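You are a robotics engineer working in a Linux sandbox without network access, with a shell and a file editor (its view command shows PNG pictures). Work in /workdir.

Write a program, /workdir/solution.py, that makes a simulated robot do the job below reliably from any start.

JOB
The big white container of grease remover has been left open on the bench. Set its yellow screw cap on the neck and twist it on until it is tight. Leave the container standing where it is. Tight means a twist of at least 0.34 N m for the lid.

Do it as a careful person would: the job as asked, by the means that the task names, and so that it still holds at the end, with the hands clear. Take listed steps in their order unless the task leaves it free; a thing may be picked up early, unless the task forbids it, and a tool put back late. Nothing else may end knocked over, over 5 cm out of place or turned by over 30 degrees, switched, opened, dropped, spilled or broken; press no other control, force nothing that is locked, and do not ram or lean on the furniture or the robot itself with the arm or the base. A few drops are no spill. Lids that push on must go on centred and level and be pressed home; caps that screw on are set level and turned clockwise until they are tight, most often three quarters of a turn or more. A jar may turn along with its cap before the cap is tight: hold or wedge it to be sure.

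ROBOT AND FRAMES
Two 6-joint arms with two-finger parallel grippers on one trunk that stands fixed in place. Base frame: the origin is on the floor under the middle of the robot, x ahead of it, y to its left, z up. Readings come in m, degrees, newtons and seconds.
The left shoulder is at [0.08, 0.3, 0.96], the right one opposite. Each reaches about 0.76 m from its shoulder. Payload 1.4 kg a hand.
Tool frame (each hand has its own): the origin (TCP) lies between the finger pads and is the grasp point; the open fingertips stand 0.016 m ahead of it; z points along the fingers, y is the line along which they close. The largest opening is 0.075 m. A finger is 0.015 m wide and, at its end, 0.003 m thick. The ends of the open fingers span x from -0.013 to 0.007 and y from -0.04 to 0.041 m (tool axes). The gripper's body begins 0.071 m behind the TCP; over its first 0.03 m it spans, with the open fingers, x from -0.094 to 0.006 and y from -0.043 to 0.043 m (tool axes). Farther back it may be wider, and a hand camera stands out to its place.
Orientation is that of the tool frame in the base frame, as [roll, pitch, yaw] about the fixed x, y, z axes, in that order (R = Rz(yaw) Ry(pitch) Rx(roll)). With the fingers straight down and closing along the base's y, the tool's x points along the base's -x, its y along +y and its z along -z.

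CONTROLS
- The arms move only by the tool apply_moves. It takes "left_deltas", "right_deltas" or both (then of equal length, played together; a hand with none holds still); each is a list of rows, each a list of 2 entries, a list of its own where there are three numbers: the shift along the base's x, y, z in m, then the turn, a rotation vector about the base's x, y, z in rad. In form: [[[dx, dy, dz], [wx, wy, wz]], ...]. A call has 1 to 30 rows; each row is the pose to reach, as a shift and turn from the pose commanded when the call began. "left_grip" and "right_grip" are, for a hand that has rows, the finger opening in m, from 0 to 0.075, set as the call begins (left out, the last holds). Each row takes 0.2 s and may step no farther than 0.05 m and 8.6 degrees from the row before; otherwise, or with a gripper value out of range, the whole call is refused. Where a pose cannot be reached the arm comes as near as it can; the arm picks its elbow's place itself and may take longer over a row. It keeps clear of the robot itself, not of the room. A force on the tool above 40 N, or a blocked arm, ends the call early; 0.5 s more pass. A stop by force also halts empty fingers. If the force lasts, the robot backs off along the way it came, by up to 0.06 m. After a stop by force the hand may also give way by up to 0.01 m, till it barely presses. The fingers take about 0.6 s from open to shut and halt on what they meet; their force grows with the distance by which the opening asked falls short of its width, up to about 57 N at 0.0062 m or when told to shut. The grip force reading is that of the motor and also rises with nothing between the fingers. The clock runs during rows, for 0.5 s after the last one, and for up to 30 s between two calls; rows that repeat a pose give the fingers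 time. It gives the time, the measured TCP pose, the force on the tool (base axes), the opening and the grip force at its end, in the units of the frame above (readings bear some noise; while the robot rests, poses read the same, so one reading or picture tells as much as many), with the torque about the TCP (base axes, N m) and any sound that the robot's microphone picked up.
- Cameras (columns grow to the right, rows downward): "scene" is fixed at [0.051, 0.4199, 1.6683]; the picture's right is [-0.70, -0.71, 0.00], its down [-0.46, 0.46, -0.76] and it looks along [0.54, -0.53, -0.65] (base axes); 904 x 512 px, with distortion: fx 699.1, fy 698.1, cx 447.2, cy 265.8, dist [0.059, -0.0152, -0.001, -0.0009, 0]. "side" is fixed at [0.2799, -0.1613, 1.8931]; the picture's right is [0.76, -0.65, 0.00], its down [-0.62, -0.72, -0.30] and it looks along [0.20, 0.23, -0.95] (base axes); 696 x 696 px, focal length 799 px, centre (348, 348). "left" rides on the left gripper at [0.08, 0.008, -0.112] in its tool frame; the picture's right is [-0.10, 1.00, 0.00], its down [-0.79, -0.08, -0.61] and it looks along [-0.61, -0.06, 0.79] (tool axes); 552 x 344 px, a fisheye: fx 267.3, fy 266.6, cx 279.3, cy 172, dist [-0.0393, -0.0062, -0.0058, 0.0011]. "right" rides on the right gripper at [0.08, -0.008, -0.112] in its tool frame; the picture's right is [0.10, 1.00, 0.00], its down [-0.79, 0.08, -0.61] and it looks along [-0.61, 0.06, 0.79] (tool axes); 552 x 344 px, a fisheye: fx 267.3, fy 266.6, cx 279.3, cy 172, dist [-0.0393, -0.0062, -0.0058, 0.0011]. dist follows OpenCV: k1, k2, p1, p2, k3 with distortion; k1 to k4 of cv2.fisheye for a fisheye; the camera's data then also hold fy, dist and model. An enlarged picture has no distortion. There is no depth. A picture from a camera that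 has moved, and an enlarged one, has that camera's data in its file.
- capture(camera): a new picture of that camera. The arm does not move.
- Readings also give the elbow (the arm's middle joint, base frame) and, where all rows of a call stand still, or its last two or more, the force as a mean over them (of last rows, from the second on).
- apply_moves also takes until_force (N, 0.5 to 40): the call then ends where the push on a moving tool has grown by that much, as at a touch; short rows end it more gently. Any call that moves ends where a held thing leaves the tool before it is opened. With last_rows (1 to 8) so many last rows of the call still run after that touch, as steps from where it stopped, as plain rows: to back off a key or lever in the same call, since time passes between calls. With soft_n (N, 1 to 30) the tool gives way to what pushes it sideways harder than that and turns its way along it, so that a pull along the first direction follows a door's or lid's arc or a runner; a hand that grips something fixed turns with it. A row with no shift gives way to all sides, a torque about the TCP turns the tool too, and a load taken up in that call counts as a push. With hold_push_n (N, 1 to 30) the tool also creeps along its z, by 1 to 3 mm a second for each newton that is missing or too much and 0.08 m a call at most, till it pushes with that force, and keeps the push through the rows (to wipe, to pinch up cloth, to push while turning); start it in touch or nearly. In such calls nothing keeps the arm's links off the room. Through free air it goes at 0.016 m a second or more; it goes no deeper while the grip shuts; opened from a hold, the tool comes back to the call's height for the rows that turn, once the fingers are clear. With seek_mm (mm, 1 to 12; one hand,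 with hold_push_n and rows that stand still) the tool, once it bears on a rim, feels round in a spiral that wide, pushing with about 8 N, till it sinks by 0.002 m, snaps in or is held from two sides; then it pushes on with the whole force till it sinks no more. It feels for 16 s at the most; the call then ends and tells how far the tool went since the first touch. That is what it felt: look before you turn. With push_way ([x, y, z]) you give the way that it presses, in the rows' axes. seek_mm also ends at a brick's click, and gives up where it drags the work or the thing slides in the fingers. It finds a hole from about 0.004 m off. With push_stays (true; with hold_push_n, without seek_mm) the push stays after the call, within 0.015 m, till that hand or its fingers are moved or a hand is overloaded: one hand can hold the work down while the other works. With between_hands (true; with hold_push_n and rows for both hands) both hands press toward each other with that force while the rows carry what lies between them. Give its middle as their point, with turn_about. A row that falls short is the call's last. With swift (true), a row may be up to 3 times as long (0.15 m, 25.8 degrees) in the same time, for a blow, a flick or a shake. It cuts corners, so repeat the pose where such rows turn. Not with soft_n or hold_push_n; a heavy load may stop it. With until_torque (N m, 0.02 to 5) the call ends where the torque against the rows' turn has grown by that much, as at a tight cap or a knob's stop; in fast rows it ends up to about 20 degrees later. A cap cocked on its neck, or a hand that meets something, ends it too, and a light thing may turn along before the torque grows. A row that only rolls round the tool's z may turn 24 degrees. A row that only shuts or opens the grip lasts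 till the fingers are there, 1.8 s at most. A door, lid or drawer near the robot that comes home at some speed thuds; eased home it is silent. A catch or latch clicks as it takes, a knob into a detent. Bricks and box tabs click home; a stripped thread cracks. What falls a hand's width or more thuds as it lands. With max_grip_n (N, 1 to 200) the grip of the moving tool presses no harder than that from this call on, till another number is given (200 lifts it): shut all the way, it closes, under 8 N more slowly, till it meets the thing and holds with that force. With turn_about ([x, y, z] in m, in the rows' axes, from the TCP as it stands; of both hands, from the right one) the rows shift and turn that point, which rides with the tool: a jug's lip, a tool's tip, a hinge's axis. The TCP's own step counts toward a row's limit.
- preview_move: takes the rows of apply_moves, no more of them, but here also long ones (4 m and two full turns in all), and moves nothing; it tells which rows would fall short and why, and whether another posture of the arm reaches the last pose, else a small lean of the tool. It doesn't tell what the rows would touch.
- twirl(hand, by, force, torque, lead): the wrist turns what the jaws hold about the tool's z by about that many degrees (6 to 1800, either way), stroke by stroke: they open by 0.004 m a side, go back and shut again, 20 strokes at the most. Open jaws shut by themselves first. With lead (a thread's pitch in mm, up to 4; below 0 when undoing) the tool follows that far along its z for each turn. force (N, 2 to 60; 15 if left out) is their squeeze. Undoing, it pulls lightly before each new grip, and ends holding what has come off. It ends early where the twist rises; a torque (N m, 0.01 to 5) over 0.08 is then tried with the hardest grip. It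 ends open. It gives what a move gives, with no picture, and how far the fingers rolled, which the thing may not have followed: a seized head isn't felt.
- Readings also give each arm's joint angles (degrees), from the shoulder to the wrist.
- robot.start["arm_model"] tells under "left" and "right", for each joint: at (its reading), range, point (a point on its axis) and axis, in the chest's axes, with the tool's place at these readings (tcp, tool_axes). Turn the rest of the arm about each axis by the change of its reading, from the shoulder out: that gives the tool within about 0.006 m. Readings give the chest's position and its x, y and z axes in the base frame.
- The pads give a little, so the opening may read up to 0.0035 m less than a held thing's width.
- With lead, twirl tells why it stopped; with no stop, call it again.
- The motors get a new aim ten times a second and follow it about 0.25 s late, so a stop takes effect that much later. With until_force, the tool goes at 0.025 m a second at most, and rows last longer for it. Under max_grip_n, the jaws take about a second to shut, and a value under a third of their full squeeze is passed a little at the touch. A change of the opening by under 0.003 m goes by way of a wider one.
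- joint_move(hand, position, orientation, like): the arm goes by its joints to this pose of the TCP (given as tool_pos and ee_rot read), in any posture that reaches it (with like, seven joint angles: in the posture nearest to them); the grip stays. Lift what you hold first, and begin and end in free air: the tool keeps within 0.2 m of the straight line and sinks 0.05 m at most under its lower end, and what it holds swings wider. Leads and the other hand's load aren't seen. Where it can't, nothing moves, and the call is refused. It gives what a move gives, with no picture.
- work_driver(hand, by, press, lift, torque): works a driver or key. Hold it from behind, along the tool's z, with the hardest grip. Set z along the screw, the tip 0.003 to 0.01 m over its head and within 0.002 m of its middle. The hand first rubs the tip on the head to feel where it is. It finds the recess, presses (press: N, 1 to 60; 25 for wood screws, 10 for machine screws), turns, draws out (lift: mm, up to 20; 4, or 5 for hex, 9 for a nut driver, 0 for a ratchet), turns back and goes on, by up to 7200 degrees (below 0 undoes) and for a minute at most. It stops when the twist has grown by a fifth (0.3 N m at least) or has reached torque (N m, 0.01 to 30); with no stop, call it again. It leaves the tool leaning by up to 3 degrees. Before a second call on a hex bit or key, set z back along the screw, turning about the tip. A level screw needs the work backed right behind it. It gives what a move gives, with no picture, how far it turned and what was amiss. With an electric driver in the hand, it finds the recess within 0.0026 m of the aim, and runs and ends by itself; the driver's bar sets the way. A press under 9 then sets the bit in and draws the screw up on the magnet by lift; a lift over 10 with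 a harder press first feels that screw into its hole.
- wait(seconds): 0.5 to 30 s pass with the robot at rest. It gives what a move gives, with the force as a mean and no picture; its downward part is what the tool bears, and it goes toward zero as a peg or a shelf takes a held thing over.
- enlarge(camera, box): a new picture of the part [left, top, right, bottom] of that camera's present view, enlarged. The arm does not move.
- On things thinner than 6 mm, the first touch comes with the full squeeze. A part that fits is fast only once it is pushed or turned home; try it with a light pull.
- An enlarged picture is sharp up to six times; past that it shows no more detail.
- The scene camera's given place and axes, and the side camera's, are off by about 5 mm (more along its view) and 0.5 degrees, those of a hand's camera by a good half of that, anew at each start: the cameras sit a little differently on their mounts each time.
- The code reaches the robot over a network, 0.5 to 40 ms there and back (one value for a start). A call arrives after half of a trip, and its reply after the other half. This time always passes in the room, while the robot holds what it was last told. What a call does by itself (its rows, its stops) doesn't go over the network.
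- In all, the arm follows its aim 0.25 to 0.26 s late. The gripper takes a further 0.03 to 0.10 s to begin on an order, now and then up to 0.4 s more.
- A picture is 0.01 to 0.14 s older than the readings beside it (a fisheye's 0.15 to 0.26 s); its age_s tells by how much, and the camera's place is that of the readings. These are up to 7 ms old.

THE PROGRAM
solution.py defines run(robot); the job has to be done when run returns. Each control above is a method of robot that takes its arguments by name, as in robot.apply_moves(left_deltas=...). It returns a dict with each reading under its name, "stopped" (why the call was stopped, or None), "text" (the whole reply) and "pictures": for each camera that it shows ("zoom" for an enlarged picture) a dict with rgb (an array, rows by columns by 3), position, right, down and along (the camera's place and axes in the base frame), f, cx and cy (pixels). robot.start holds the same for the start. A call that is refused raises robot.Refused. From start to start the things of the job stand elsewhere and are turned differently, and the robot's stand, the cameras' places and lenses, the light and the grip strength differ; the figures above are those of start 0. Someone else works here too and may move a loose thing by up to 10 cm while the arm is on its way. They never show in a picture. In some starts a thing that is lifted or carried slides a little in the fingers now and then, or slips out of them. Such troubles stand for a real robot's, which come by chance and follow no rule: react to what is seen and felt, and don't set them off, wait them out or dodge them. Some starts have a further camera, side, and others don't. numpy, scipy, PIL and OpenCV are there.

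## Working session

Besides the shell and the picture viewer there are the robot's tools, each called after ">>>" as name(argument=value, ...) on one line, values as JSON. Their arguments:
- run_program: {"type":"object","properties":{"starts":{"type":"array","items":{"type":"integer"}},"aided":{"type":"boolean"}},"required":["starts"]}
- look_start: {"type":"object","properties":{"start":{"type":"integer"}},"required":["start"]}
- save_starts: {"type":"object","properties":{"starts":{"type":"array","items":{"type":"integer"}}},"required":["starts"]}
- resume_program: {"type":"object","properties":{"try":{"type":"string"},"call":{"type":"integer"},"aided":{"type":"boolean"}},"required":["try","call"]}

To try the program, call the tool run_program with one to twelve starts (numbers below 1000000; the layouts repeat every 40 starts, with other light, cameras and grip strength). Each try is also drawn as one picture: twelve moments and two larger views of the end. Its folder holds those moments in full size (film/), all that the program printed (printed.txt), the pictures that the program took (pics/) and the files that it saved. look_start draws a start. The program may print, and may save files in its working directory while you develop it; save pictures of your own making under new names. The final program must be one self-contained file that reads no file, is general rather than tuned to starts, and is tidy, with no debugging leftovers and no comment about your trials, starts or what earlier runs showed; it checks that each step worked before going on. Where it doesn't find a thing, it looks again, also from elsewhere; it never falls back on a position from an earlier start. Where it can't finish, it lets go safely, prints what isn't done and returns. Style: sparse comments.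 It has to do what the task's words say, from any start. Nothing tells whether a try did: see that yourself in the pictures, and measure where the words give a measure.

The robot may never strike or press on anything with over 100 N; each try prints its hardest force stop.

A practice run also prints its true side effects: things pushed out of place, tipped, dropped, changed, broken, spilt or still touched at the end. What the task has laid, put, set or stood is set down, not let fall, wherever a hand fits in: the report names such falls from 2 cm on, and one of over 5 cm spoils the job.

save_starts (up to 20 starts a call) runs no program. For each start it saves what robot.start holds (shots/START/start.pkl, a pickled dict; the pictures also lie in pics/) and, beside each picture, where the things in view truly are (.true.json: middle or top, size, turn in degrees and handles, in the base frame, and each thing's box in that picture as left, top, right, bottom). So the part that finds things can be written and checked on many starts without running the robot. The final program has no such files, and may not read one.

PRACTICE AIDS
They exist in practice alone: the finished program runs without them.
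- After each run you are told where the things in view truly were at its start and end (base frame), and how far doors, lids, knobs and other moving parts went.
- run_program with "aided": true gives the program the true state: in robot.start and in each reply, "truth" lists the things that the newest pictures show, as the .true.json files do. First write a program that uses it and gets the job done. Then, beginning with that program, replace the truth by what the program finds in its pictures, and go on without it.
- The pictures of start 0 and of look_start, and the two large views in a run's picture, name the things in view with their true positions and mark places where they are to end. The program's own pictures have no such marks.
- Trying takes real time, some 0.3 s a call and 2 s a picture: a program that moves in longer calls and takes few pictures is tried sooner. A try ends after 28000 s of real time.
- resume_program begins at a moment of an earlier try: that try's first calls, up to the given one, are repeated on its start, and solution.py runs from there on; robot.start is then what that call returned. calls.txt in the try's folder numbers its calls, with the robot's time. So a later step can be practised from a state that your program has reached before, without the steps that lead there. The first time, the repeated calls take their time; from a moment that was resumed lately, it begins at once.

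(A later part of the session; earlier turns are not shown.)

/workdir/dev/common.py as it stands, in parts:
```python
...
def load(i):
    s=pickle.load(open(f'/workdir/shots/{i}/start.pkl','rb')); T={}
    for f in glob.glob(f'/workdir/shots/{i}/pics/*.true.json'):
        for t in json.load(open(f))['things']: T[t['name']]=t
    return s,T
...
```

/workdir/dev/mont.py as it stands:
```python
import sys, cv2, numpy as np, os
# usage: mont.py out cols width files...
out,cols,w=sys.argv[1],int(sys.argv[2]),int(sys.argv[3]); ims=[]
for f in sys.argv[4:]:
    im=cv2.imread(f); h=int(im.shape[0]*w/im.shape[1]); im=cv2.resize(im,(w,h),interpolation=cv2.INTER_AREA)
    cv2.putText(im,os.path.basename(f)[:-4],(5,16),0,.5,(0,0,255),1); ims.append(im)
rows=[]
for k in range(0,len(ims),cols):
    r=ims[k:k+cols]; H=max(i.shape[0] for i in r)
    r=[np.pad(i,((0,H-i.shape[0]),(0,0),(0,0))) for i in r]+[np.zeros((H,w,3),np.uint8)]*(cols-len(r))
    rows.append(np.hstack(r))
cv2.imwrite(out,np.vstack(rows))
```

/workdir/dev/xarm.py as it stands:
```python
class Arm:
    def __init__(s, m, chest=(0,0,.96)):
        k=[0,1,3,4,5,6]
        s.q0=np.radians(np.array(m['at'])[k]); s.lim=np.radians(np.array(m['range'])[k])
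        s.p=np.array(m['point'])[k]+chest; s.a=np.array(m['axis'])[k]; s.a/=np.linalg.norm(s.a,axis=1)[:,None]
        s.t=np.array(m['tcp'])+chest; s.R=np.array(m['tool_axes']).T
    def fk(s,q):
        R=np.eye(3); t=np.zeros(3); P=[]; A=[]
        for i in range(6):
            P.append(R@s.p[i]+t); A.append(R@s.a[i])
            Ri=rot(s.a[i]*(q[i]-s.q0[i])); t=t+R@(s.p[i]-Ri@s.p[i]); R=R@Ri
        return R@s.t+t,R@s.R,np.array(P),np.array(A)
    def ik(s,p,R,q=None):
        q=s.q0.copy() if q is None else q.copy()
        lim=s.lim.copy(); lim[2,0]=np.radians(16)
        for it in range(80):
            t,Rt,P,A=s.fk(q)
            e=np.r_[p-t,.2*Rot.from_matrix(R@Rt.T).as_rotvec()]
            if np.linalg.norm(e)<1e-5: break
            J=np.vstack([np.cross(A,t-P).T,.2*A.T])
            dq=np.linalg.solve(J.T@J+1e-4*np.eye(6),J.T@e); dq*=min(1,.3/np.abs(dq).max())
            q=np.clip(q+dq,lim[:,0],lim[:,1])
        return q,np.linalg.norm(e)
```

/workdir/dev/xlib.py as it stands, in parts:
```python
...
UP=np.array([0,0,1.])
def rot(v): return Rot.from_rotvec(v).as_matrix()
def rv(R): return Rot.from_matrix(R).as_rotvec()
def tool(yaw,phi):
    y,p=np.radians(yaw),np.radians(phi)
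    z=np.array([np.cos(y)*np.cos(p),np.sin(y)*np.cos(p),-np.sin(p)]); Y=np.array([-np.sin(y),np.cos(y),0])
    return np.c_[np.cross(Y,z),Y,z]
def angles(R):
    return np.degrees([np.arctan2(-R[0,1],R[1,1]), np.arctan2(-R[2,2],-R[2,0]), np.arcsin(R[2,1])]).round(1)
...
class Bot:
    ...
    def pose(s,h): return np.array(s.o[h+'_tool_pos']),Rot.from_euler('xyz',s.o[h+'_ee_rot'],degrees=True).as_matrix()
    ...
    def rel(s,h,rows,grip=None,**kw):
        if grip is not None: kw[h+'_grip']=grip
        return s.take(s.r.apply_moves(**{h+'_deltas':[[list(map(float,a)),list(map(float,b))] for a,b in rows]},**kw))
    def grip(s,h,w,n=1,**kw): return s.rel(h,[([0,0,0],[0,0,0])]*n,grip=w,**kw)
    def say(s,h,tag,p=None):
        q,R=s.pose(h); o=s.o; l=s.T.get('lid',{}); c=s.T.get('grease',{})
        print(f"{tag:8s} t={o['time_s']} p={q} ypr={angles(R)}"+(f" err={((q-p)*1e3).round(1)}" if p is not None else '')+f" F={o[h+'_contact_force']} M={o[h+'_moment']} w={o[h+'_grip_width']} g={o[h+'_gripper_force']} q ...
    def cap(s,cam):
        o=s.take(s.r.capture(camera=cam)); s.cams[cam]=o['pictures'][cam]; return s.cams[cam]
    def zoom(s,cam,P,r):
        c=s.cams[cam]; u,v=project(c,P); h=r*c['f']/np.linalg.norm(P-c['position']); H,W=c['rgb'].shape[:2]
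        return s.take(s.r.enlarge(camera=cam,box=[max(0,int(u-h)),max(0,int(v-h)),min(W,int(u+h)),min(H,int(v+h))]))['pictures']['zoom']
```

View /workdir/dev/v.png

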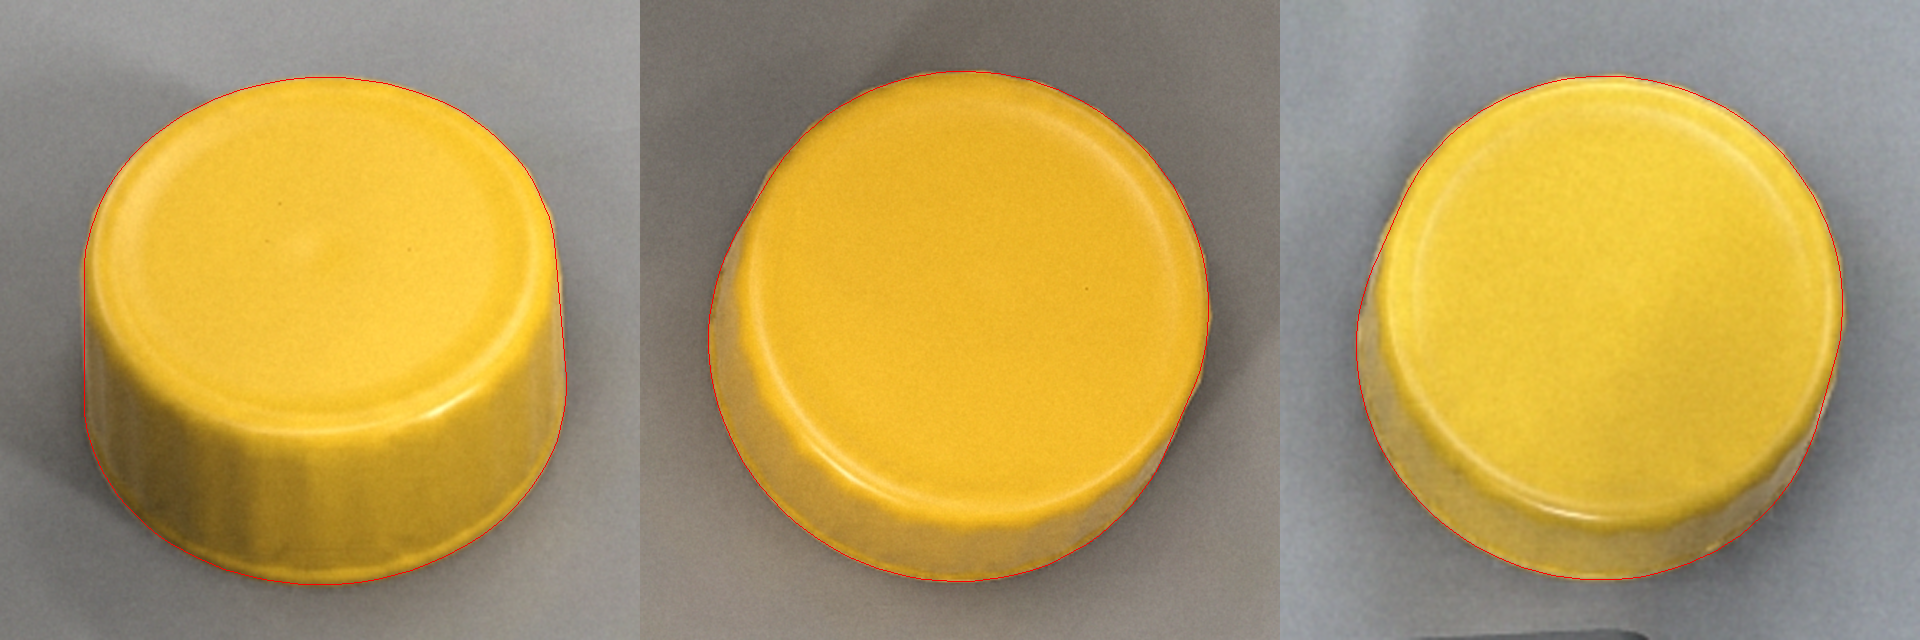

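```bash
cd /workdir; cat > dev/xhand.py <<'E'
K6=[0,1,3,4,5,6]
class Hand(Arm):
    def __init__(s,b,h,model,aim=None):
        Arm.__init__(s,model); s.b=b; s.h=h
        s.aim=s.q.copy() if aim is None else np.array(aim)
    @property
    def q(s): return np.radians(np.array(s.b.o[s.h+'_joint angles'])[K6])
    def lag(s,q):
        r=np.hypot(*(s.fk(q)[0]-s.p[1])[:2])
        return np.radians([.17,.15+1.03*r,.46,.28,.26,.26])
    def send(s,aims,grip=None,**kw):
        p0,R0,_,_=s.fk(s.aim); prev=s.aim; rows=[]
        for c in aims:
            pa,Ra,_,_=s.fk(prev); p,R,_,_=s.fk(c)
            n=int(max(np.linalg.norm(p-pa)/.042,np.linalg.norm(rv(R@Ra.T))/np.radians(7.5)))+1
            rows+=[prev+(c-prev)*k/n for k in range(1,n+1)]; prev=c
        while rows:
            part,rows=rows[:30],rows[30:]; p0,R0,_,_=s.fk(s.aim)
            o=s.b.rel(s.h,[(p-p0,rv(R@R0.T)) for p,R,_,_ in map(s.fk,part)],grip=grip,**kw); s.aim=part[-1]; grip=None
            if o['stopped']: print('STOP',o['stopped']); s.aim=s.q; break
        return o
    def track(s,qs,grip=None,**kw):
        prev=s.ik(*s.b.pose(s.h),s.q)[0]; c=s.aim; aims=[]; bias=np.radians([0,.1,.08,.03,0,0])
        for q in qs:
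            lag=s.lag(q); d=np.clip((q-prev)/np.radians(.12),-1,1)
            c=q-bias+lag*d+(1-abs(d))*np.clip(c+bias-q,-lag,lag); aims.append(c); prev=q
        return s.send(aims,grip,**kw)
    def path(s,poses,step=.025,turn=6):
        p,R=s.b.pose(s.h); q=s.q; out=[]
        for P,Q in poses:
            w=rv(Q@R.T); n=max(1,int(np.ceil(max(np.linalg.norm(P-p)/step,np.degrees(np.linalg.norm(w))/turn))))
            for k in range(1,n+1):
                q,e=s.ik(p+(P-p)*k/n,rot(w*k/n)@R,q); out.append(q)
                if e>.002: print('short',e)
            p,R=P,Q
        return out
    def go(s,poses,step=.025,turn=6,settle=0,**kw):
        o=s.track(s.path(poses,step,turn),**kw)
        for k in range(settle):
            if np.linalg.norm(s.b.pose(s.h)[0]-poses[-1][0])<.0012: break
            o=s.track(s.path(poses[-1:]))
        return o
    def push(s,d,n=1,**kw):
        p,R,_,_=s.fk(s.aim)
        return s.send([s.ik(p+np.array(d)*k/n,R,s.aim)[0] for k in range(1,n+1)],**kw)
    def grip(s,w,**kw): return s.send([s.aim],grip=w,**kw)
E
cat > dev/e3.py <<'E'
def run(robot):
    b=Bot(robot); h='right'; H=Hand(b,h,robot.start['arm_model'][h]); log=[]
    c=np.array(b.T['lid']['centre']); n=np.array(b.T['grease']['centre']); n[2]=1.083
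    R=tool(20,8); f=tool(20,0)[:,2]
    p=c-.08*f+.04*UP
    H.go([(p,R)],settle=2); b.say(h,'pre',p)
    p=c+.03*UP+.003*f
    H.go([(p,R)],settle=2); b.say(h,'over',p)
    for k in range(8):
        p=p-.008*UP
        H.go([(p,R)]); b.say(h,'down',p)
        if b.pose(h)[0][2]-p[2]>.008: break
    p=b.pose(h)[0]+.004*UP
    H.go([(p,R)]); b.say(h,'up',p)
    H.grip(0,max_grip_n=25); b.say(h,'shut')
    def rec(tag,p):
        P=b.pose(h)[0]; z=[]
        for cam in ('side','scene'):
            try: z.append(b.zoom(cam,P,.06))
            except robot.Refused: pass
        b.say(h,tag,p); log.append(dict(q=H.q,pose=b.pose(h),lid=b.T['lid'],z=z))
    rec('bench',p)
    p=c+.08*UP; H.go([(p,R)],settle=2); b.cap(h); b.zoom(h,b.pose(h)[0],.04); rec('lift',p)
    for dy,ph in ((-25,8),(25,8),(0,35)):
        H.go([(p,tool(20+dy,ph))],settle=2); rec('low',p)
    p=np.r_[c[:2]-[.04,.04],1.135]; H.go([(p,R)],settle=2); rec('high',p)
    yaw=np.degrees(np.arctan2(n[1]+.3,n[0]-.06))
    p=n+.04*UP
    for dy in (0,25,0,-25,0):
        H.go([(p,tool(yaw+dy,8))],settle=2); rec(f'yaw{dy}',p)
    print('aim',H.aim.tolist())
    pickle.dump((log,robot.start['arm_model']),open('err.pkl','wb'))
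E
cat dev/xlib.py dev/xarm.py dev/xhand.py dev/e3.py > solution.py
```

```text
(no output)
```

>>> run_program(starts=[14], aided=true)

```text
start 14: the program ran to its end; ended at 39 s after 55 calls; force stops 0; side effects: degreaser/cap is still touched; picture: runs/007_start14/film.png
truly, at the start (base frame, m): grease remover container middle [0.611, 0.083, 0.941], turned -128.0 degrees; lid middle [0.54, -0.09, 0.811], turned -90.0 degrees; tool drawer middle [0.653, -0.13, 0.687], slid to 0.0 (shut 0.0, open 0.36)
truly, at the end (base frame, m): grease remover container middle [0.611, 0.083, 0.941], turned -128.0 degrees; lid middle [0.607, 0.088, 1.132], turned -72.0 degrees; height gauge lever middle [0.898, 0.007, 0.938], turned to -0.0 degrees (shut 0.0, open 60.0); gauge platen middle [0.9, 0.05, 0.838], slid to -0.0 (shut 0.0, open 0.055); height gauge middle [0.92, 0.05, 0.905], turned -90.0 degrees
truly, parts that move: tool drawer slides from 0 (shut) to 360 (open) mm: 0 at the start, 0 to 0 on the way, 0 at the end; height gauge lever turns from 0 (shut) to 60 (open) degrees: -0 at the start, -0 to -0 on the way, -0 at the end; gauge platen slides from 0 (shut) to 55 (open) mm: -0 at the start, -0 to -0 on the way, -0 at the end
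0, -58.7, 129.0, 6.4]
         lid=[0.535, -0.092, 0.903] y-115.0 t1 jug=[0.611, 0.083, 0.941] y-128.0 t0 stop=None {}
low      t=20.3 p=[ 0.5401 -0.0903  0.8915] ypr=[44.9  7.6 -0.1] err=[ 0.1 -0.3  0.5] F=[-4.4, -0.7, 1.5] M=[-0.03, 0.01, -0.1] w=0.0473 g=20.8 q=[14.8, 34.0, 0.0, 126.2, -61.5, 60.2, -4.5]
         lid=[0.534, -0.088, 0.904] y-65.0 t3 jug=[0.611, 0.083, 0.941] y-128.0 t0 stop=None {}
low      t=23.0 p=[ 0.5404 -0.0905  0.8908] ypr=[20.  35.1  0.1] err=[ 0.4 -0.5 -0.2] F=[0.4, 1.2, 0.5] M=[-0.08, 0.05, 0.0] w=0.0476 g=20.9 q=[24.5, 26.5, 0.0, 108.6, -9.9, 93.6, 2.6]
         lid=[0.538, -0.088, 0.898] y-87.0 t27 jug=[0.611, 0.083, 0.941] y-128.0 t0 stop=None {}
high     t=26.5 p=[ 0.4991 -0.13    1.1349] ypr=[20.   8.   0.2] err=[-0.9  0.  -0.1] F=[-4.1, -0.4, -2.2] M=[-0.01, 0.02, 0.0] w=0.0476 g=20.9 q=[21.7, -7.2, 0.0, 113.1, -7.9, 91.6, 0.5]
         lid=[0.492, -0.127, 1.146] y-90.0 t1 jug=[0.611, 0.083, 0.941] y-128.0 t0 stop=None {}
yaw0     t=29.1 p=[0.6112 0.0822 1.1227] ypr=[34.6  8.2  0.3] err=[ 0.2 -0.8 -0.3] F=[-9.9, -6.8, -5.4] M=[0.06, -0.03, -0.04] w=0.0476 g=21.4 q=[34.7, 40.0, 0.0, 55.0, 3.1, 90.1, 0.3]
         lid=[0.607, 0.084, 1.132] y-75.0 t1 jug=[0.611, 0.083, 0.941] y-128.0 t0 stop=None {}
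yaw25    t=30.6 p=[0.6108 0.083  1.1222] ypr=[59.7  8.1 -0.1] err=[-0.2  0.  -0.8] F=[-8.6, -3.8, -2.8] M=[0.05, -0.03, -0.05] w=0.0469 g=24.8 q=[27.6, 47.3, 0.0, 42.0, 10.2, 58.3, -5.1]
         lid=[0.606, 0.09, 1.131] y-48.0 t5 jug=[0.611, 0.083, 0.941] y-128.0 t0 stop=None {}
yaw0     t=33.7 p=[0.6109 0.0828 1.1214] ypr=[34.8  8.1 -0.1] err=[-0.1 -0.2 -1.6] F=[-5.2, -4.4, -2.4] M=[0.01, -0.04, -0.01] w=0.0469 g=24.9 q=[34.8, 40.0, 0.0, 55.5, 2.7, 89.9, -0.1]
         lid=[0.608, 0.085, 1.131] y-72.0 t4 jug=[0.611, 0.083, 0.941] y-128.0 t0 stop=None {}
yaw-25   t=36.7 p=[0.6106 0.0828 1.1227] ypr=[ 9.9  8.  -0.1] err=[-0.4 -0.2 -0.3] F=[-4.3, -4.2, -2.2] M=[0.0, 0.0, 0.02] w=0.0469 g=24.7 q=[42.0, 47.0, 0.0, 42.7, 9.7, 121.7, 4.9]
         lid=[0.607, 0.084, 1.131] y-97.0 t3 jug=[0.611, 0.083, 0.941] y-128.0 t0 stop=None {}
yaw0     t=39.0 p=[0.6117 0.0831 1.1227] ypr=[34.9  8.  -0. ] err=[ 0.7  0.1 -0.3] F=[-8.3, -4.5, -3.9] M=[0.04, -0.03, -0.08] w=0.0469 g=25.5 q=[34.7, 40.1, 0.0, 55.0, 2.8, 89.8, -0.1]
         lid=[0.607, 0.088, 1.132] y-72.0 t4 jug=[0.611, 0.083, 0.941] y-128.0 t0 stop=None {}
aim [0.6044294037586394, 0.7113505293498219, 0.9522867533980208, 0.05429824709090498, 1.5661566552478834, -0.004415249266785821]
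```

```bash
cd /workdir; cat runs/007_start14/printed.txt | sed 's/ q=\[.*//; s/ jug=.*//' | paste - - | cut -c1-220 | sed 's/  */ /g'
```

```text
pre t=3.6 p=[ 0.4648 -0.1172 0.8501] ypr=[19.8 8.2 0.2] err=[-0. 0.2 -0.9] F=[-2.5, -1.1, 1.9] M=[0.03, 0.14, 0.07] w=0.0751 g=0.1	 lid=[0.54, -0.09, 0.811] y-90.0 t0
over t=5.6 p=[ 0.5431 -0.0889 0.8408] ypr=[20.1 8. 0.3] err=[ 0.3 0.1 -0.2] F=[-0.8, 0.0, 1.8] M=[0.09, -0.04, -0.01] w=0.0751 g=0.0	 lid=[0.54, -0.09, 0.811] y-90.0 t0
down t=6.4 p=[ 0.543 -0.0896 0.8322] ypr=[20.1 8.1 0.1] err=[ 0.2 -0.6 -0.8] F=[-3.7, -1.3, 4.9] M=[-0.02, 0.1, -0.01] w=0.0751 g=0.0	 lid=[0.54, -0.09, 0.811] y-90.0 t0
down t=7.1 p=[ 0.5424 -0.0885 0.8239] ypr=[20.1 8.2 0.1] err=[-0.4 0.5 -1.1] F=[-1.8, -1.1, 2.8] M=[-0.01, 0.09, 0.02] w=0.0751 g=0.0	 lid=[0.54, -0.09, 0.811] y-90.0 t0
down t=7.8 p=[ 0.5429 -0.0888 0.8164] ypr=[20.1 8.2 0.1] err=[ 0.1 0.2 -0.6] F=[-1.6, -1.5, 1.8] M=[-0.02, 0.1, 0.01] w=0.0751 g=0.1	 lid=[0.54, -0.09, 0.811] y-90.0 t0
down t=8.5 p=[ 0.5434 -0.0886 0.8094] ypr=[20.1 8. 0.1] err=[0.6 0.4 0.4] F=[-1.4, -0.7, 4.2] M=[-0.05, 0.12, 0.02] w=0.0751 g=0.1	 lid=[0.54, -0.09, 0.811] y-90.0 t0
down t=9.2 p=[ 0.543 -0.0885 0.8005] ypr=[20.1 8.1 0.1] err=[ 0.2 0.5 -0.5] F=[-2.3, -1.1, 4.8] M=[0.01, 0.12, 0.04] w=0.0751 g=0.0	 lid=[0.54, -0.09, 0.811] y-90.0 t0
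down t=10.0 p=[ 0.5446 -0.0883 0.7964] ypr=[20.1 7.4 0.1] err=[1.8 0.7 3.4] F=[-3.1, -1.6, 5.2] M=[0.01, 0.05, 0.04] w=0.0751 g=0.0	 lid=[0.54, -0.09, 0.811] y-90.0 t0
down t=10.7 p=[ 0.5452 -0.0863 0.7952] ypr=[20.2 6. 0.3] err=[ 2.4 2.7 10.2] F=[-5.1, -2.4, 6.8] M=[0.04, 0.08, 0.09] w=0.0751 g=0.1	 lid=[0.54, -0.09, 0.811] y-90.0 t0
up t=11.4 p=[ 0.5438 -0.0866 0.7979] ypr=[20.2 7.8 0.1] err=[-1.4 -0.3 -1.3] F=[1.7, -0.4, -4.6] M=[0.05, -0.09, 0.06] w=0.0751 g=0.0	 lid=[0.54, -0.09, 0.811] y-90.0 t0
shut t=13.5 p=[ 0.5439 -0.0871 0.7986] ypr=[19.8 8.3 -0.1] F=[1.4, 0.8, -0.5] M=[0.02, -0.07, 0.04] w=0.0476 g=21.0	 lid=[0.539, -0.088, 0.811] y-90.0 t1
bench t=13.5 p=[ 0.5439 -0.0871 0.7986] ypr=[19.8 8.3 -0.1] err=[-1.3 -0.8 -0.6] F=[1.4, 0.8, -0.5] M=[0.02, -0.07, 0.04] w=0.0476 g=21.0	 lid=[0.539, -0.088, 0.811] y-90.0 t1
lift t=16.3 p=[ 0.5402 -0.0908 0.8899] ypr=[20. 8.1 -0.1] err=[ 0.2 -0.8 -1.1] F=[-0.6, 0.1, -4.6] M=[0.03, -0.11, -0.05] w=0.0476 g=20.7	 lid=[0.534, -0.09, 0.902] y-90.0 t1
low t=17.9 p=[ 0.5406 -0.0899 0.8916] ypr=[-4.8 7.5 0.2] err=[0.6 0.1 0.6] F=[-2.8, -3.5, 1.0] M=[-0.02, -0.07, 0.04] w=0.0476 g=21.2	 lid=[0.535, -0.092, 0.903] y-115.0 t1
low t=20.3 p=[ 0.5401 -0.0903 0.8915] ypr=[44.9 7.6 -0.1] err=[ 0.1 -0.3 0.5] F=[-4.4, -0.7, 1.5] M=[-0.03, 0.01, -0.1] w=0.0473 g=20.8	 lid=[0.534, -0.088, 0.904] y-65.0 t3
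low t=23.0 p=[ 0.5404 -0.0905 0.8908] ypr=[20. 35.1 0.1] err=[ 0.4 -0.5 -0.2] F=[0.4, 1.2, 0.5] M=[-0.08, 0.05, 0.0] w=0.0476 g=20.9	 lid=[0.538, -0.088, 0.898] y-87.0 t27
high t=26.5 p=[ 0.4991 -0.13 1.1349] ypr=[20. 8. 0.2] err=[-0.9 0. -0.1] F=[-4.1, -0.4, -2.2] M=[-0.01, 0.02, 0.0] w=0.0476 g=20.9	 lid=[0.492, -0.127, 1.146] y-90.0 t1
yaw0 t=29.1 p=[0.6112 0.0822 1.1227] ypr=[34.6 8.2 0.3] err=[ 0.2 -0.8 -0.3] F=[-9.9, -6.8, -5.4] M=[0.06, -0.03, -0.04] w=0.0476 g=21.4	 lid=[0.607, 0.084, 1.132] y-75.0 t1
yaw25 t=30.6 p=[0.6108 0.083 1.1222] ypr=[59.7 8.1 -0.1] err=[-0.2 0. -0.8] F=[-8.6, -3.8, -2.8] M=[0.05, -0.03, -0.05] w=0.0469 g=24.8	 lid=[0.606, 0.09, 1.131] y-48.0 t5
yaw0 t=33.7 p=[0.6109 0.0828 1.1214] ypr=[34.8 8.1 -0.1] err=[-0.1 -0.2 -1.6] F=[-5.2, -4.4, -2.4] M=[0.01, -0.04, -0.01] w=0.0469 g=24.9	 lid=[0.608, 0.085, 1.131] y-72.0 t4
yaw-25 t=36.7 p=[0.6106 0.0828 1.1227] ypr=[ 9.9 8. -0.1] err=[-0.4 -0.2 -0.3] F=[-4.3, -4.2, -2.2] M=[0.0, 0.0, 0.02] w=0.0469 g=24.7	 lid=[0.607, 0.084, 1.131] y-97.0 t3
yaw0 t=39.0 p=[0.6117 0.0831 1.1227] ypr=[34.9 8. -0. ] err=[ 0.7 0.1 -0.3] F=[-8.3, -4.5, -3.9] M=[0.04, -0.03, -0.08] w=0.0469 g=25.5	 lid=[0.607, 0.088, 1.132] y-72.0 t4
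aim [0.6044294037586394, 0.7113505293498219, 0.9522867533980208, 0.05429824709090498, 1.5661566552478834, -0.004415249266785821]	
```

```bash
cd /workdir; P=runs/007_start14/pics; ls $P/*.png | xargs -n1 basename | tr '\n' ' '; F=($(ls $P/*.png)); python3 dev/mont.py dev/v.png 4 450 ${F[6]} ${F[7]} ${F[-9]} ${F[-7]} ${F[-10]} ${F[-8]} ${F[-6]} ${F[-4]}
```

```text
000_left.png 000_right.png 000_scene.png 000_side.png 015_zoom.png 016_zoom.png 021_right.png 022_zoom.png 023_zoom.png 024_zoom.png 026_zoom.png 027_zoom.png 029_zoom.png 030_zoom.png 034_zoom.png 035_zoom.png 038_zoom.png 039_zoom.png 042_zoom.png 043_zoom.png 045_zoom.png 046_zoom.png 050_zoom.png 051_zoom.png 056_zoom.png 057_zoom.png 060_zoom.png 061_zoom.png 
```

View /workdir/dev/v.png

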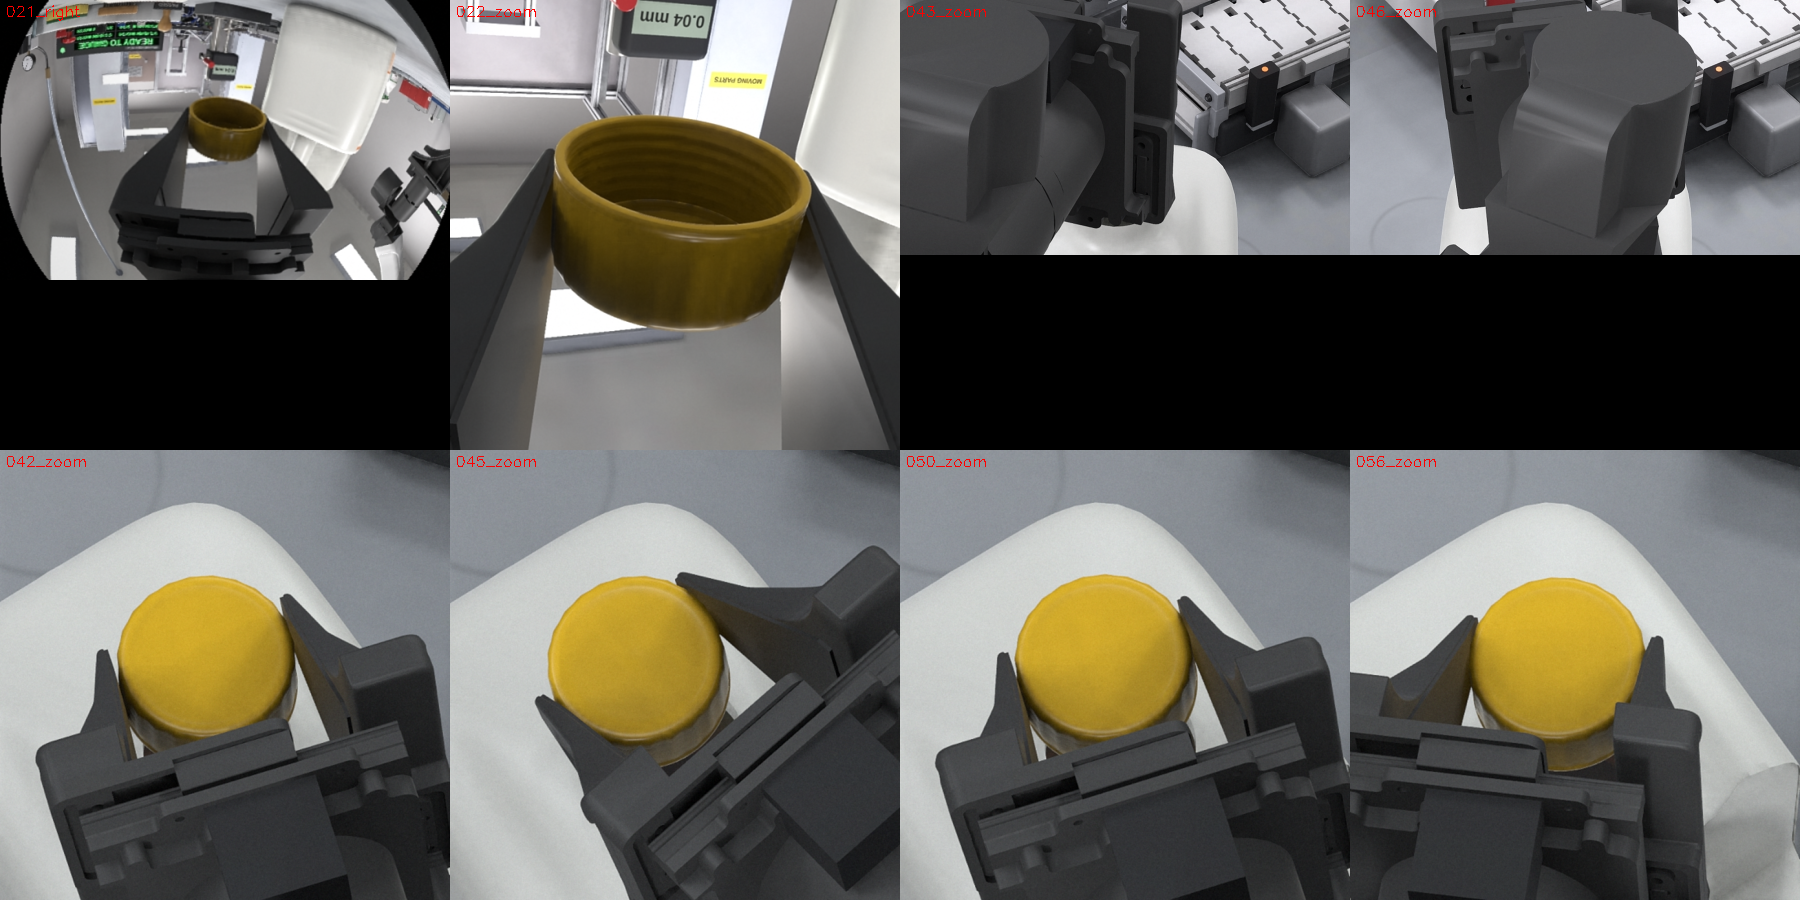

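```bash
cd /workdir; tail -4 runs/007_start14/calls.txt; python3 - <<'E'
import pickle
m=pickle.load(open('runs/007_start14/err.pkl','rb'))[1]
open('dev/m14.py','w').write('MODEL='+repr(m)+'\n')
E
python3 - <<'E'
s=open('/workdir/dev/xlib.py').read()
a=s.index('    def say'); b=s.index('    def cap(')
s=s[:a]+'''    def say(s,h,tag,p=None):
        q,R=s.pose(h); o=s.o; l=s.T.get('lid',{}); c=s.T.get('grease',{})
        ex={k:v for k,v in o.items() if not k.startswith(('left','right','chest','time','text','truth','pictures','arm_model')) and v}
        print(f"{tag} p={q} ypr={angles(R)}"+(f" e={((q-p)*1e3).round(1)}" if p is not None else '')+f" F={o[h+'_contact_force']} Mz={o[h+'_moment'][2]} w={o[h+'_grip_width']} g={o[h+'_gripper_force']} lid={l.get('centre')} y{l.get('yaw')} t{l.get('tilt')} jug={c.get('centre',[])[:2]} y{c.get('yaw')} t{c.get('tilt')}".replace(', ',' '), ex or '')
'''+s[b:]
open('/workdir/dev/xlib.py','w').write(s)
E
cat > dev/e4.py <<'E'
def run(robot):
    b=Bot(robot); h='right'; H=Hand(b,h,MODEL[h],[0.6044294037586394, 0.7113505293498219, 0.9522867533980208, 0.05429824709090498, 1.5661566552478834, -0.004415249266785821])
    b.cap('side')
    n=np.array(b.T['grease']['centre']); n[2]=1.083; yaw=34.8
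    p=b.pose(h)[0]; R=tool(yaw+25,8)
    for k in range(3):
        p=b.pose(h)[0]+n+.02*UP-b.T['lid']['centre']
        H.go([(p,R)],settle=1); b.say(h,'hover',p)
    for k in range(8):
        p=p-.004*UP; H.go([(p,R)]); b.say(h,'down',p)
    b.zoom('side',n,.06)
    p0=b.pose(h)[0]; print(b.T['lid'])
    for s in range(8):
        for a in (0,-25):
            p=p0-.012*UP; H.go([(p,tool(yaw+a,8))]); b.say(h,f'turn{s}',p)
        p=b.pose(h)[0]; H.go([(p,tool(yaw-25,8))]); H.grip(.068); b.say(h,'open',p)
        H.go([(p0,R)],settle=1); H.grip(0,max_grip_n=25); b.say(h,'shut',p0)
    print(b.T['lid']); print(b.o['text'])
E
cat dev/xlib.py dev/xarm.py dev/xhand.py dev/m14.py dev/e4.py > solution.py
```

```text
52 38.3 s apply_moves
53 39.0 s apply_moves
54 39.0 s enlarge
55 39.1 s enlarge
```

>>> resume_program(try="runs/007_start14", call=53, aided=true)

```text
start 14: the program ran to its end; ended at 140 s after 66 calls; force stops 0; side effects: degreaser/cap on the floor; picture: runs/008_start14/film.png
truly, at the start (base frame, m): grease remover container middle [0.611, 0.083, 0.941], turned -128.0 degrees; lid middle [0.54, -0.09, 0.811], turned -90.0 degrees; tool drawer middle [0.653, -0.13, 0.687], slid to 0.0 (shut 0.0, open 0.36)
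truly, at the end (base frame, m): grease remover container middle [0.616, 0.091, 0.941], turned -127.0 degrees; height gauge lever middle [0.898, 0.007, 0.938], turned to -0.0 degrees (shut 0.0, open 60.0); gauge platen middle [0.9, 0.05, 0.838], slid to -0.0 (shut 0.0, open 0.055); height gauge middle [0.92, 0.05, 0.905], turned -90.0 degrees; inspection pad middle [0.812, -0.15, 0.804], turned -87.0 degrees; rubber stamp middle [0.92, -0.095, 0.839], turned -90.0 degrees
truly, parts that move: tool drawer slides from 0 (shut) to 360 (open) mm: 0 at the start, 0 to 0 on the way, 0 at the end; height gauge lever turns from 0 (shut) to 60 (open) degrees: -0 at the start, -0 to -0 on the way, -0 at the end; gauge platen slides from 0 (shut) to 55 (open) mm: -0 at the start, -0 to -0 on the way, -0 at the end
] Mz=-0.04 w=0.001 g=0.0 lid=[0.579 -0.112 0.826] y-138.0 t102 jug=[0.617 0.09] y-127.0 t0 
turn6 p=[0.6191 0.0774 1.0799] ypr=[34.8  7.4 -0.1] e=[-0.1 -1.1  4.8] F=[6.4 3.9 1.2] Mz=0.04 w=0.001 g=0.2 lid=[0.579 -0.112 0.826] y-138.0 t102 jug=[0.617 0.09] y-127.0 t0 
turn6 p=[0.6193 0.0779 1.08  ] ypr=[10.1  7.4  0.5] e=[ 0.1 -0.6  4.9] F=[-5.7 -6.1 -1.2] Mz=0.02 w=0.001 g=0.1 lid=[0.579 -0.112 0.826] y-138.0 t102 jug=[0.617 0.09] y-127.0 t0 
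open p=[0.6232 0.0687 1.0827] ypr=[ 8.1  7.5 -0. ] e=[ 3.9 -9.2  2.7] F=[-1.3 -2.8 0.2] Mz=0.06 w=0.0683 g=0.1 lid=[0.579 -0.112 0.826] y-138.0 t102 jug=[0.616 0.091] y-127.0 t0 
shut p=[0.6189 0.0791 1.0872] ypr=[59.6  7.9 -0. ] e=[-0.3  0.6  0.1] F=[-6.5 -2.8 -1.4] Mz=0.04 w=0.0003 g=0.1 lid=[0.579 -0.112 0.826] y-138.0 t102 jug=[0.616 0.091] y-127.0 t0 
turn7 p=[0.6194 0.0782 1.0802] ypr=[35.   7.3  0.1] e=[ 0.2 -0.3  5.1] F=[10.8 6.0 1.7] Mz=0.09 w=0.0003 g=0.1 lid=[0.579 -0.112 0.826] y-138.0 t102 jug=[0.616 0.091] y-127.0 t0 
turn7 p=[0.619  0.0784 1.08  ] ypr=[9.7 7.6 0.5] e=[-0.2 -0.1  4.9] F=[-8.2 -9.5 -3.8] Mz=0.04 w=0.0003 g=0.0 lid=[0.579 -0.112 0.826] y-138.0 t102 jug=[0.616 0.091] y-127.0 t0 
open p=[0.6231 0.0689 1.0824] ypr=[ 8.   7.9 -0.4] e=[ 4.1 -9.5  2.4] F=[-5.0 -4.8 -1.3] Mz=0.03 w=0.068 g=0.0 lid=[0.579 -0.112 0.826] y-138.0 t102 jug=[0.616 0.091] y-128.0 t0 
shut p=[0.6192 0.0775 1.0858] ypr=[59.9  8.1 -0.1] e=[ 0.  -1.  -1.3] F=[1.1 1.3 0.7] Mz=-0.01 w=0.0 g=41.6 lid=[0.579 -0.112 0.826] y-138.0 t102 jug=[0.616 0.091] y-127.0 t0 
{'name': 'lid', 'centre': [0.579, -0.112, 0.826], 'size': [0.048, 0.048, 0.022], 'yaw': -138.0, 'tilt': 102, 'foot_top_z': [0.799, 0.853]}
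time_s: 140.1
left_tool_pos: [0.3989, 0.2994, 0.8847]
left_ee_rot: [179.7, 0.5, 179.4]
left_contact_force: [-0.1, 1.3, 0.8]
left_mean force: [-0.07, -0.04, -0.01]
left_moment: [0.0, 0.0, 0.0]
left_grip_width: 0.0751
left_gripper_force: 0.0
left_joint angles: [0.3, 26.7, 0.0, 93.2, 59.6, 90.3, -0.3]
left_elbow: [0.1988, 0.2991, 1.1961]
right_tool_pos: [0.6192, 0.0775, 1.0858]
right_ee_rot: [-179.5, 81.9, -119.6]
right_contact_force: [1.1, 1.3, 0.7]
right_mean force: [-1.35, -0.33, 0.05]
right_moment: [-0.04, 0.02, -0.01]
right_grip_width: 0.0
right_gripper_force: 41.6
right_joint angles: [26.6, 46.9, 0.0, 51.1, 1.6, 57.1, -5.4]
right_elbow: [0.2499, -0.205, 1.1402]
right joints allow a turn about the tool's z of: [120.0, -110.0]
chest position: [-0.0001, -0.0001, 0.96]
chest axes: [[1.0, 0.0, 0.0], [0.0, 1.0, 0.0], [0.0, 0.0, 1.0]]
```

```bash
cd /workdir; cat runs/008*/printed.txt | sed 's/  */ /g' | head -45
```

```text
hover p=[0.6153 0.078 1.0929] ypr=[59.9 8.1 0.1] e=[-0.2 -0.1 -1. ] F=[-2.6 -0.5 -1.4] Mz=-0.01 w=0.0469 g=24.6 lid=[0.61 0.084 1.101] y-47.0 t5 jug=[0.611 0.083] y-128.0 t0 
hover p=[0.6166 0.0773 1.0939] ypr=[59.7 8. 0. ] e=[ 0.3 0.3 -1. ] F=[-3.6 -0.8 -1.3] Mz=-0.05 w=0.0469 g=24.9 lid=[0.611 0.084 1.102] y-47.0 t5 jug=[0.611 0.083] y-128.0 t0 
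hover p=[0.6166 0.0768 1.0957] ypr=[59.8 7.9 -0.1] e=[0. 0.5 0.8] F=[7.2 4.1 2.3] Mz=-0.01 w=0.0469 g=24.9 lid=[0.612 0.084 1.103] y-47.0 t5 jug=[0.611 0.083] y-128.0 t0 
down p=[0.6162 0.0759 1.0894] ypr=[59.7 8.1 0.1] e=[-0.4 -0.4 -1.5] F=[12.9 7.8 2.7] Mz=-0.05 w=0.0469 g=25.0 lid=[0.612 0.083 1.096] y-47.0 t5 jug=[0.611 0.083] y-128.0 t0 
down p=[0.6164 0.0768 1.0882] ypr=[60. 7.8 -0.2] e=[-0.2 0.5 1.3] F=[9.9 4.4 2.3] Mz=0.01 w=0.0469 g=24.6 lid=[0.612 0.083 1.096] y-47.0 t5 jug=[0.611 0.083] y-128.0 t0 
down p=[0.6167 0.0761 1.0883] ypr=[59.8 7.4 -0.3] e=[ 0.1 -0.2 5.4] F=[11.4 5.8 2.7] Mz=0.03 w=0.0469 g=24.7 lid=[0.612 0.083 1.096] y-47.0 t5 jug=[0.611 0.083] y-128.0 t0 
down p=[0.618 0.078 1.0872] ypr=[60.1 6.2 -1. ] e=[1.4 1.7 8.3] F=[-3.5 -1.6 1.6] Mz=0.02 w=0.0469 g=24.9 lid=[0.613 0.084 1.096] y-47.0 t7 jug=[0.611 0.083] y-128.0 t0 
down p=[0.6183 0.0779 1.0873] ypr=[60. 6. -1.2] e=[ 1.7 1.6 12.4] F=[5.2 3.1 4.5] Mz=0.03 w=0.0469 g=25.0 lid=[0.613 0.084 1.097] y-47.0 t7 jug=[0.611 0.083] y-128.0 t0 
down p=[0.6192 0.078 1.0868] ypr=[60. 5.4 -1.6] e=[ 2.6 1.7 15.9] F=[-2.0 -0.7 2.4] Mz=-0.01 w=0.0469 g=25.0 lid=[0.614 0.084 1.097] y-47.0 t7 jug=[0.611 0.083] y-128.0 t0 
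down p=[0.6188 0.0788 1.0871] ypr=[60.1 4.8 -2. ] e=[ 2.2 2.5 20.2] F=[4.8 2.9 4.4] Mz=0.02 w=0.0469 g=25.2 lid=[0.614 0.084 1.097] y-47.0 t8 jug=[0.611 0.083] y-128.0 t0 
down p=[0.6192 0.0785 1.0871] ypr=[60. 4.3 -2.3] e=[ 2.6 2.2 24.2] F=[5.3 3.2 4.5] Mz=0.0 w=0.0469 g=25.1 lid=[0.614 0.084 1.097] y-47.0 t9 jug=[0.611 0.083] y-128.0 t0 
{'name': 'lid', 'centre': [0.614, 0.084, 1.097], 'size': [0.048, 0.048, 0.022], 'yaw': -47.0, 'tilt': 9, 'foot_top_z': [1.081, 1.113]}
turn0 p=[0.6213 0.0769 1.0862] ypr=[34.7 6.2 -0.2] e=[ 2.1 -1.6 11.1] F=[-2.5 -2.2 -1.8] Mz=0.03 w=0.0469 g=25.0 lid=[0.618 0.079 1.095] y-73.0 t5 jug=[0.611 0.083] y-128.0 t0 
turn0 p=[0.6211 0.0753 1.086 ] ypr=[9.5 6.2 0.8] e=[ 1.9 -3.2 10.9] F=[-6.9 -6.9 -1.4] Mz=0.08 w=0.0469 g=25.6 lid=[0.618 0.075 1.095] y-98.0 t3 jug=[0.611 0.083] y-128.0 t0 
open p=[0.622 0.075 1.0865] ypr=[9.7 7.7 0.1] e=[ 0.9 -0.3 0.5] F=[-5.0 -4.0 -1.5] Mz=-0.02 w=0.0677 g=0.1 lid=[0.579 -0.112 0.826] y-138.0 t102 jug=[0.611 0.083] y-128.0 t0 {'heard': 'thud'}
shut p=[0.6196 0.0782 1.0865] ypr=[60.1 8. -0.1] e=[ 0.4 -0.3 -0.6] F=[-4.9 -1.7 -0.9] Mz=-0.02 w=0.0 g=0.0 lid=[0.579 -0.112 0.826] y-138.0 t102 jug=[0.611 0.083] y-128.0 t0 
turn1 p=[0.6194 0.0785 1.0793] ypr=[35.1 7.4 0.1] e=[0.2 0. 4.2] F=[4.1 2.9 0.2] Mz=0.07 w=0.0 g=0.0 lid=[0.579 -0.112 0.826] y-138.0 t102 jug=[0.611 0.083] y-128.0 t0 
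turn1 p=[0.6191 0.0784 1.0792] ypr=[10. 7.5 0.4] e=[-0.1 -0.1 4.1] F=[-7.7 -7.3 -2.2] Mz=0.04 w=0.0 g=0.1 lid=[0.579 -0.112 0.826] y-138.0 t102 jug=[0.611 0.083] y-128.0 t0 
open p=[0.6228 0.0668 1.0837] ypr=[ 7. 7.5 -0.4] e=[ 3.7 -11.6 4.5] F=[-4.6 -5.5 -0.7] Mz=0.2 w=0.0673 g=0.0 lid=[0.579 -0.112 0.826] y-138.0 t102 jug=[0.613 0.086] y-128.0 t1 
shut p=[0.6197 0.0778 1.0873] ypr=[59.8 8.1 -0.2] e=[ 0.5 -0.7 0.2] F=[-3.6 -2.0 -1.3] Mz=0.02 w=0.0 g=0.0 lid=[0.579 -0.112 0.826] y-138.0 t102 jug=[0.611 0.084] y-128.0 t0 
turn2 p=[0.6191 0.0778 1.0794] ypr=[34.9 7.2 0. ] e=[-0.1 -0.7 4.3] F=[9.5 5.6 3.0] Mz=0.08 w=0.0 g=0.0 lid=[0.579 -0.112 0.826] y-138.0 t102 jug=[0.611 0.084] y-128.0 t0 
turn2 p=[0.619 0.0783 1.0793] ypr=[10.1 7.6 0.4] e=[-0.2 -0.2 4.2] F=[-1.1 -0.4 0.4] Mz=0.06 w=0.0 g=0.0 lid=[0.579 -0.112 0.826] y-138.0 t102 jug=[0.611 0.084] y-128.0 t0 
open p=[0.6241 0.0662 1.0836] ypr=[ 7.1 7.3 -0.4] e=[ 5.1 -12.1 4.3] F=[-1.8 -5.0 0.4] Mz=0.22 w=0.0677 g=0.1 lid=[0.579 -0.112 0.826] y-138.0 t102 jug=[0.614 0.086] y-128.0 t1 
shut p=[0.6197 0.0793 1.0869] ypr=[59.8 8. -0. ] e=[ 0.5 0.8 -0.2] F=[-5.8 -2.7 -2.5] Mz=-0.01 w=0.0 g=0.0 lid=[0.579 -0.112 0.826] y-138.0 t102 jug=[0.612 0.084] y-128.0 t0 
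turn3 p=[0.6195 0.0782 1.0794] ypr=[34.8 7.3 -0.1] e=[ 0.3 -0.3 4.3] F=[7.0 4.4 2.7] Mz=0.02 w=0.0 g=0.0 lid=[0.579 -0.112 0.826] y-138.0 t102 jug=[0.612 0.084] y-128.0 t0 
turn3 p=[0.6199 0.0777 1.079 ] ypr=[10. 7.3 0.3] e=[ 0.7 -0.8 3.9] F=[-11.3 -9.6 -4.1] Mz=-0.03 w=0.0 g=0.0 lid=[0.579 -0.112 0.826] y-138.0 t102 jug=[0.612 0.084] y-128.0 t0 
open p=[0.6243 0.0664 1.0825] ypr=[ 7.3 7.6 -0.2] e=[ 4.4 -11.3 3.5] F=[-2.8 -5.2 -0.4] Mz=0.15 w=0.068 g=0.0 lid=[0.579 -0.112 0.826] y-138.0 t102 jug=[0.617 0.089] y-126.0 t0 
shut p=[0.6209 0.079 1.0891] ypr=[59.6 7.5 -0.5] e=[1.7 0.5 2. ] F=[-3.0 -1.2 -0.5] Mz=0.01 w=0.0 g=41.6 lid=[0.579 -0.112 0.826] y-138.0 t102 jug=[0.617 0.089] y-126.0 t0 
turn4 p=[0.6192 0.078 1.0795] ypr=[34.9 7. 0.1] e=[ 0. -0.5 4.4] F=[-1.1 -2.7 -0.8] Mz=0.08 w=0.0 g=41.6 lid=[0.579 -0.112 0.826] y-138.0 t102 jug=[0.617 0.089] y-126.0 t0 
turn4 p=[0.6193 0.0782 1.0797] ypr=[10. 7.1 0.3] e=[ 0.1 -0.3 4.6] F=[-7.1 -6.6 -2.8] Mz=0.02 w=0.0 g=41.4 lid=[0.579 -0.112 0.826] y-138.0 t102 jug=[0.617 0.089] y-126.0 t0 
open p=[0.6235 0.0678 1.0824] ypr=[ 7.3 7.6 -0.1] e=[ 4.2 -10.4 2.7] F=[-5.6 -6.8 -1.6] Mz=-0.1 w=0.0677 g=0.1 lid=[0.579 -0.112 0.826] y-138.0 t102 jug=[0.617 0.089] y-126.0 t0 
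shut p=[0.6196 0.0779 1.0876] ypr=[59.9 8. 0.3] e=[ 0.4 -0.6 0.5] F=[-3.5 -2.0 -1.0] Mz=0.04 w=0.0 g=0.0 lid=[0.579 -0.112 0.826] y-138.0 t102 jug=[0.617 0.089] y-126.0 t0 
turn5 p=[0.6195 0.0777 1.0798] ypr=[34.9 7.3 0. ] e=[ 0.3 -0.8 4.7] F=[6.1 4.1 2.4] Mz=0.07 w=0.0 g=0.2 lid=[0.579 -0.112 0.826] y-138.0 t102 jug=[0.617 0.089] y-126.0 t0 
turn5 p=[0.6192 0.0777 1.08 ] ypr=[9.9 7.5 0.5] e=[ 0. -0.8 4.9] F=[-7.1 -7.0 -1.8] Mz=0.07 w=0.0 g=0.1 lid=[0.579 -0.112 0.826] y-138.0 t102 jug=[0.617 0.089] y-126.0 t0 
open p=[0.6239 0.0677 1.0836] ypr=[ 8.1 7.6 -0.7] e=[ 4.7 -10. 3.6] F=[0.0 -1.4 1.6] Mz=0.03 w=0.068 g=0.0 lid=[0.579 -0.112 0.826] y-138.0 t102 jug=[0.617 0.09] y-127.0 t0 
shut p=[0.6188 0.0778 1.0855] ypr=[60. 8.2 -0. ] e=[-0.4 -0.7 -1.6] F=[-4.0 -1.5 -1.1] Mz=-0.04 w=0.001 g=0.0 lid=[0.579 -0.112 0.826] y-138.0 t102 jug=[0.617 0.09] y-127.0 t0 
turn6 p=[0.6191 0.0774 1.0799] ypr=[34.8 7.4 -0.1] e=[-0.1 -1.1 4.8] F=[6.4 3.9 1.2] Mz=0.04 w=0.001 g=0.2 lid=[0.579 -0.112 0.826] y-138.0 t102 jug=[0.617 0.09] y-127.0 t0 
turn6 p=[0.6193 0.0779 1.08 ] ypr=[10.1 7.4 0.5] e=[ 0.1 -0.6 4.9] F=[-5.7 -6.1 -1.2] Mz=0.02 w=0.001 g=0.1 lid=[0.579 -0.112 0.826] y-138.0 t102 jug=[0.617 0.09] y-127.0 t0 
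open p=[0.6232 0.0687 1.0827] ypr=[ 8.1 7.5 -0. ] e=[ 3.9 -9.2 2.7] F=[-1.3 -2.8 0.2] Mz=0.06 w=0.0683 g=0.1 lid=[0.579 -0.112 0.826] y-138.0 t102 jug=[0.616 0.091] y-127.0 t0 
shut p=[0.6189 0.0791 1.0872] ypr=[59.6 7.9 -0. ] e=[-0.3 0.6 0.1] F=[-6.5 -2.8 -1.4] Mz=0.04 w=0.0003 g=0.1 lid=[0.579 -0.112 0.826] y-138.0 t102 jug=[0.616 0.091] y-127.0 t0 
turn7 p=[0.6194 0.0782 1.0802] ypr=[35. 7.3 0.1] e=[ 0.2 -0.3 5.1] F=[10.8 6.0 1.7] Mz=0.09 w=0.0003 g=0.1 lid=[0.579 -0.112 0.826] y-138.0 t102 jug=[0.616 0.091] y-127.0 t0 
turn7 p=[0.619 0.0784 1.08 ] ypr=[9.7 7.6 0.5] e=[-0.2 -0.1 4.9] F=[-8.2 -9.5 -3.8] Mz=0.04 w=0.0003 g=0.0 lid=[0.579 -0.112 0.826] y-138.0 t102 jug=[0.616 0.091] y-127.0 t0 
open p=[0.6231 0.0689 1.0824] ypr=[ 8. 7.9 -0.4] e=[ 4.1 -9.5 2.4] F=[-5.0 -4.8 -1.3] Mz=0.03 w=0.068 g=0.0 lid=[0.579 -0.112 0.826] y-138.0 t102 jug=[0.616 0.091] y-128.0 t0 
shut p=[0.6192 0.0775 1.0858] ypr=[59.9 8.1 -0.1] e=[ 0. -1. -1.3] F=[1.1 1.3 0.7] Mz=-0.01 w=0.0 g=41.6 lid=[0.579 -0.112 0.826] y-138.0 t102 jug=[0.616 0.091] y-127.0 t0 
{'name': 'lid', 'centre': [0.579, -0.112, 0.826], 'size': [0.048, 0.048, 0.022], 'yaw': -138.0, 'tilt': 102, 'foot_top_z': [0.799, 0.853]}
```

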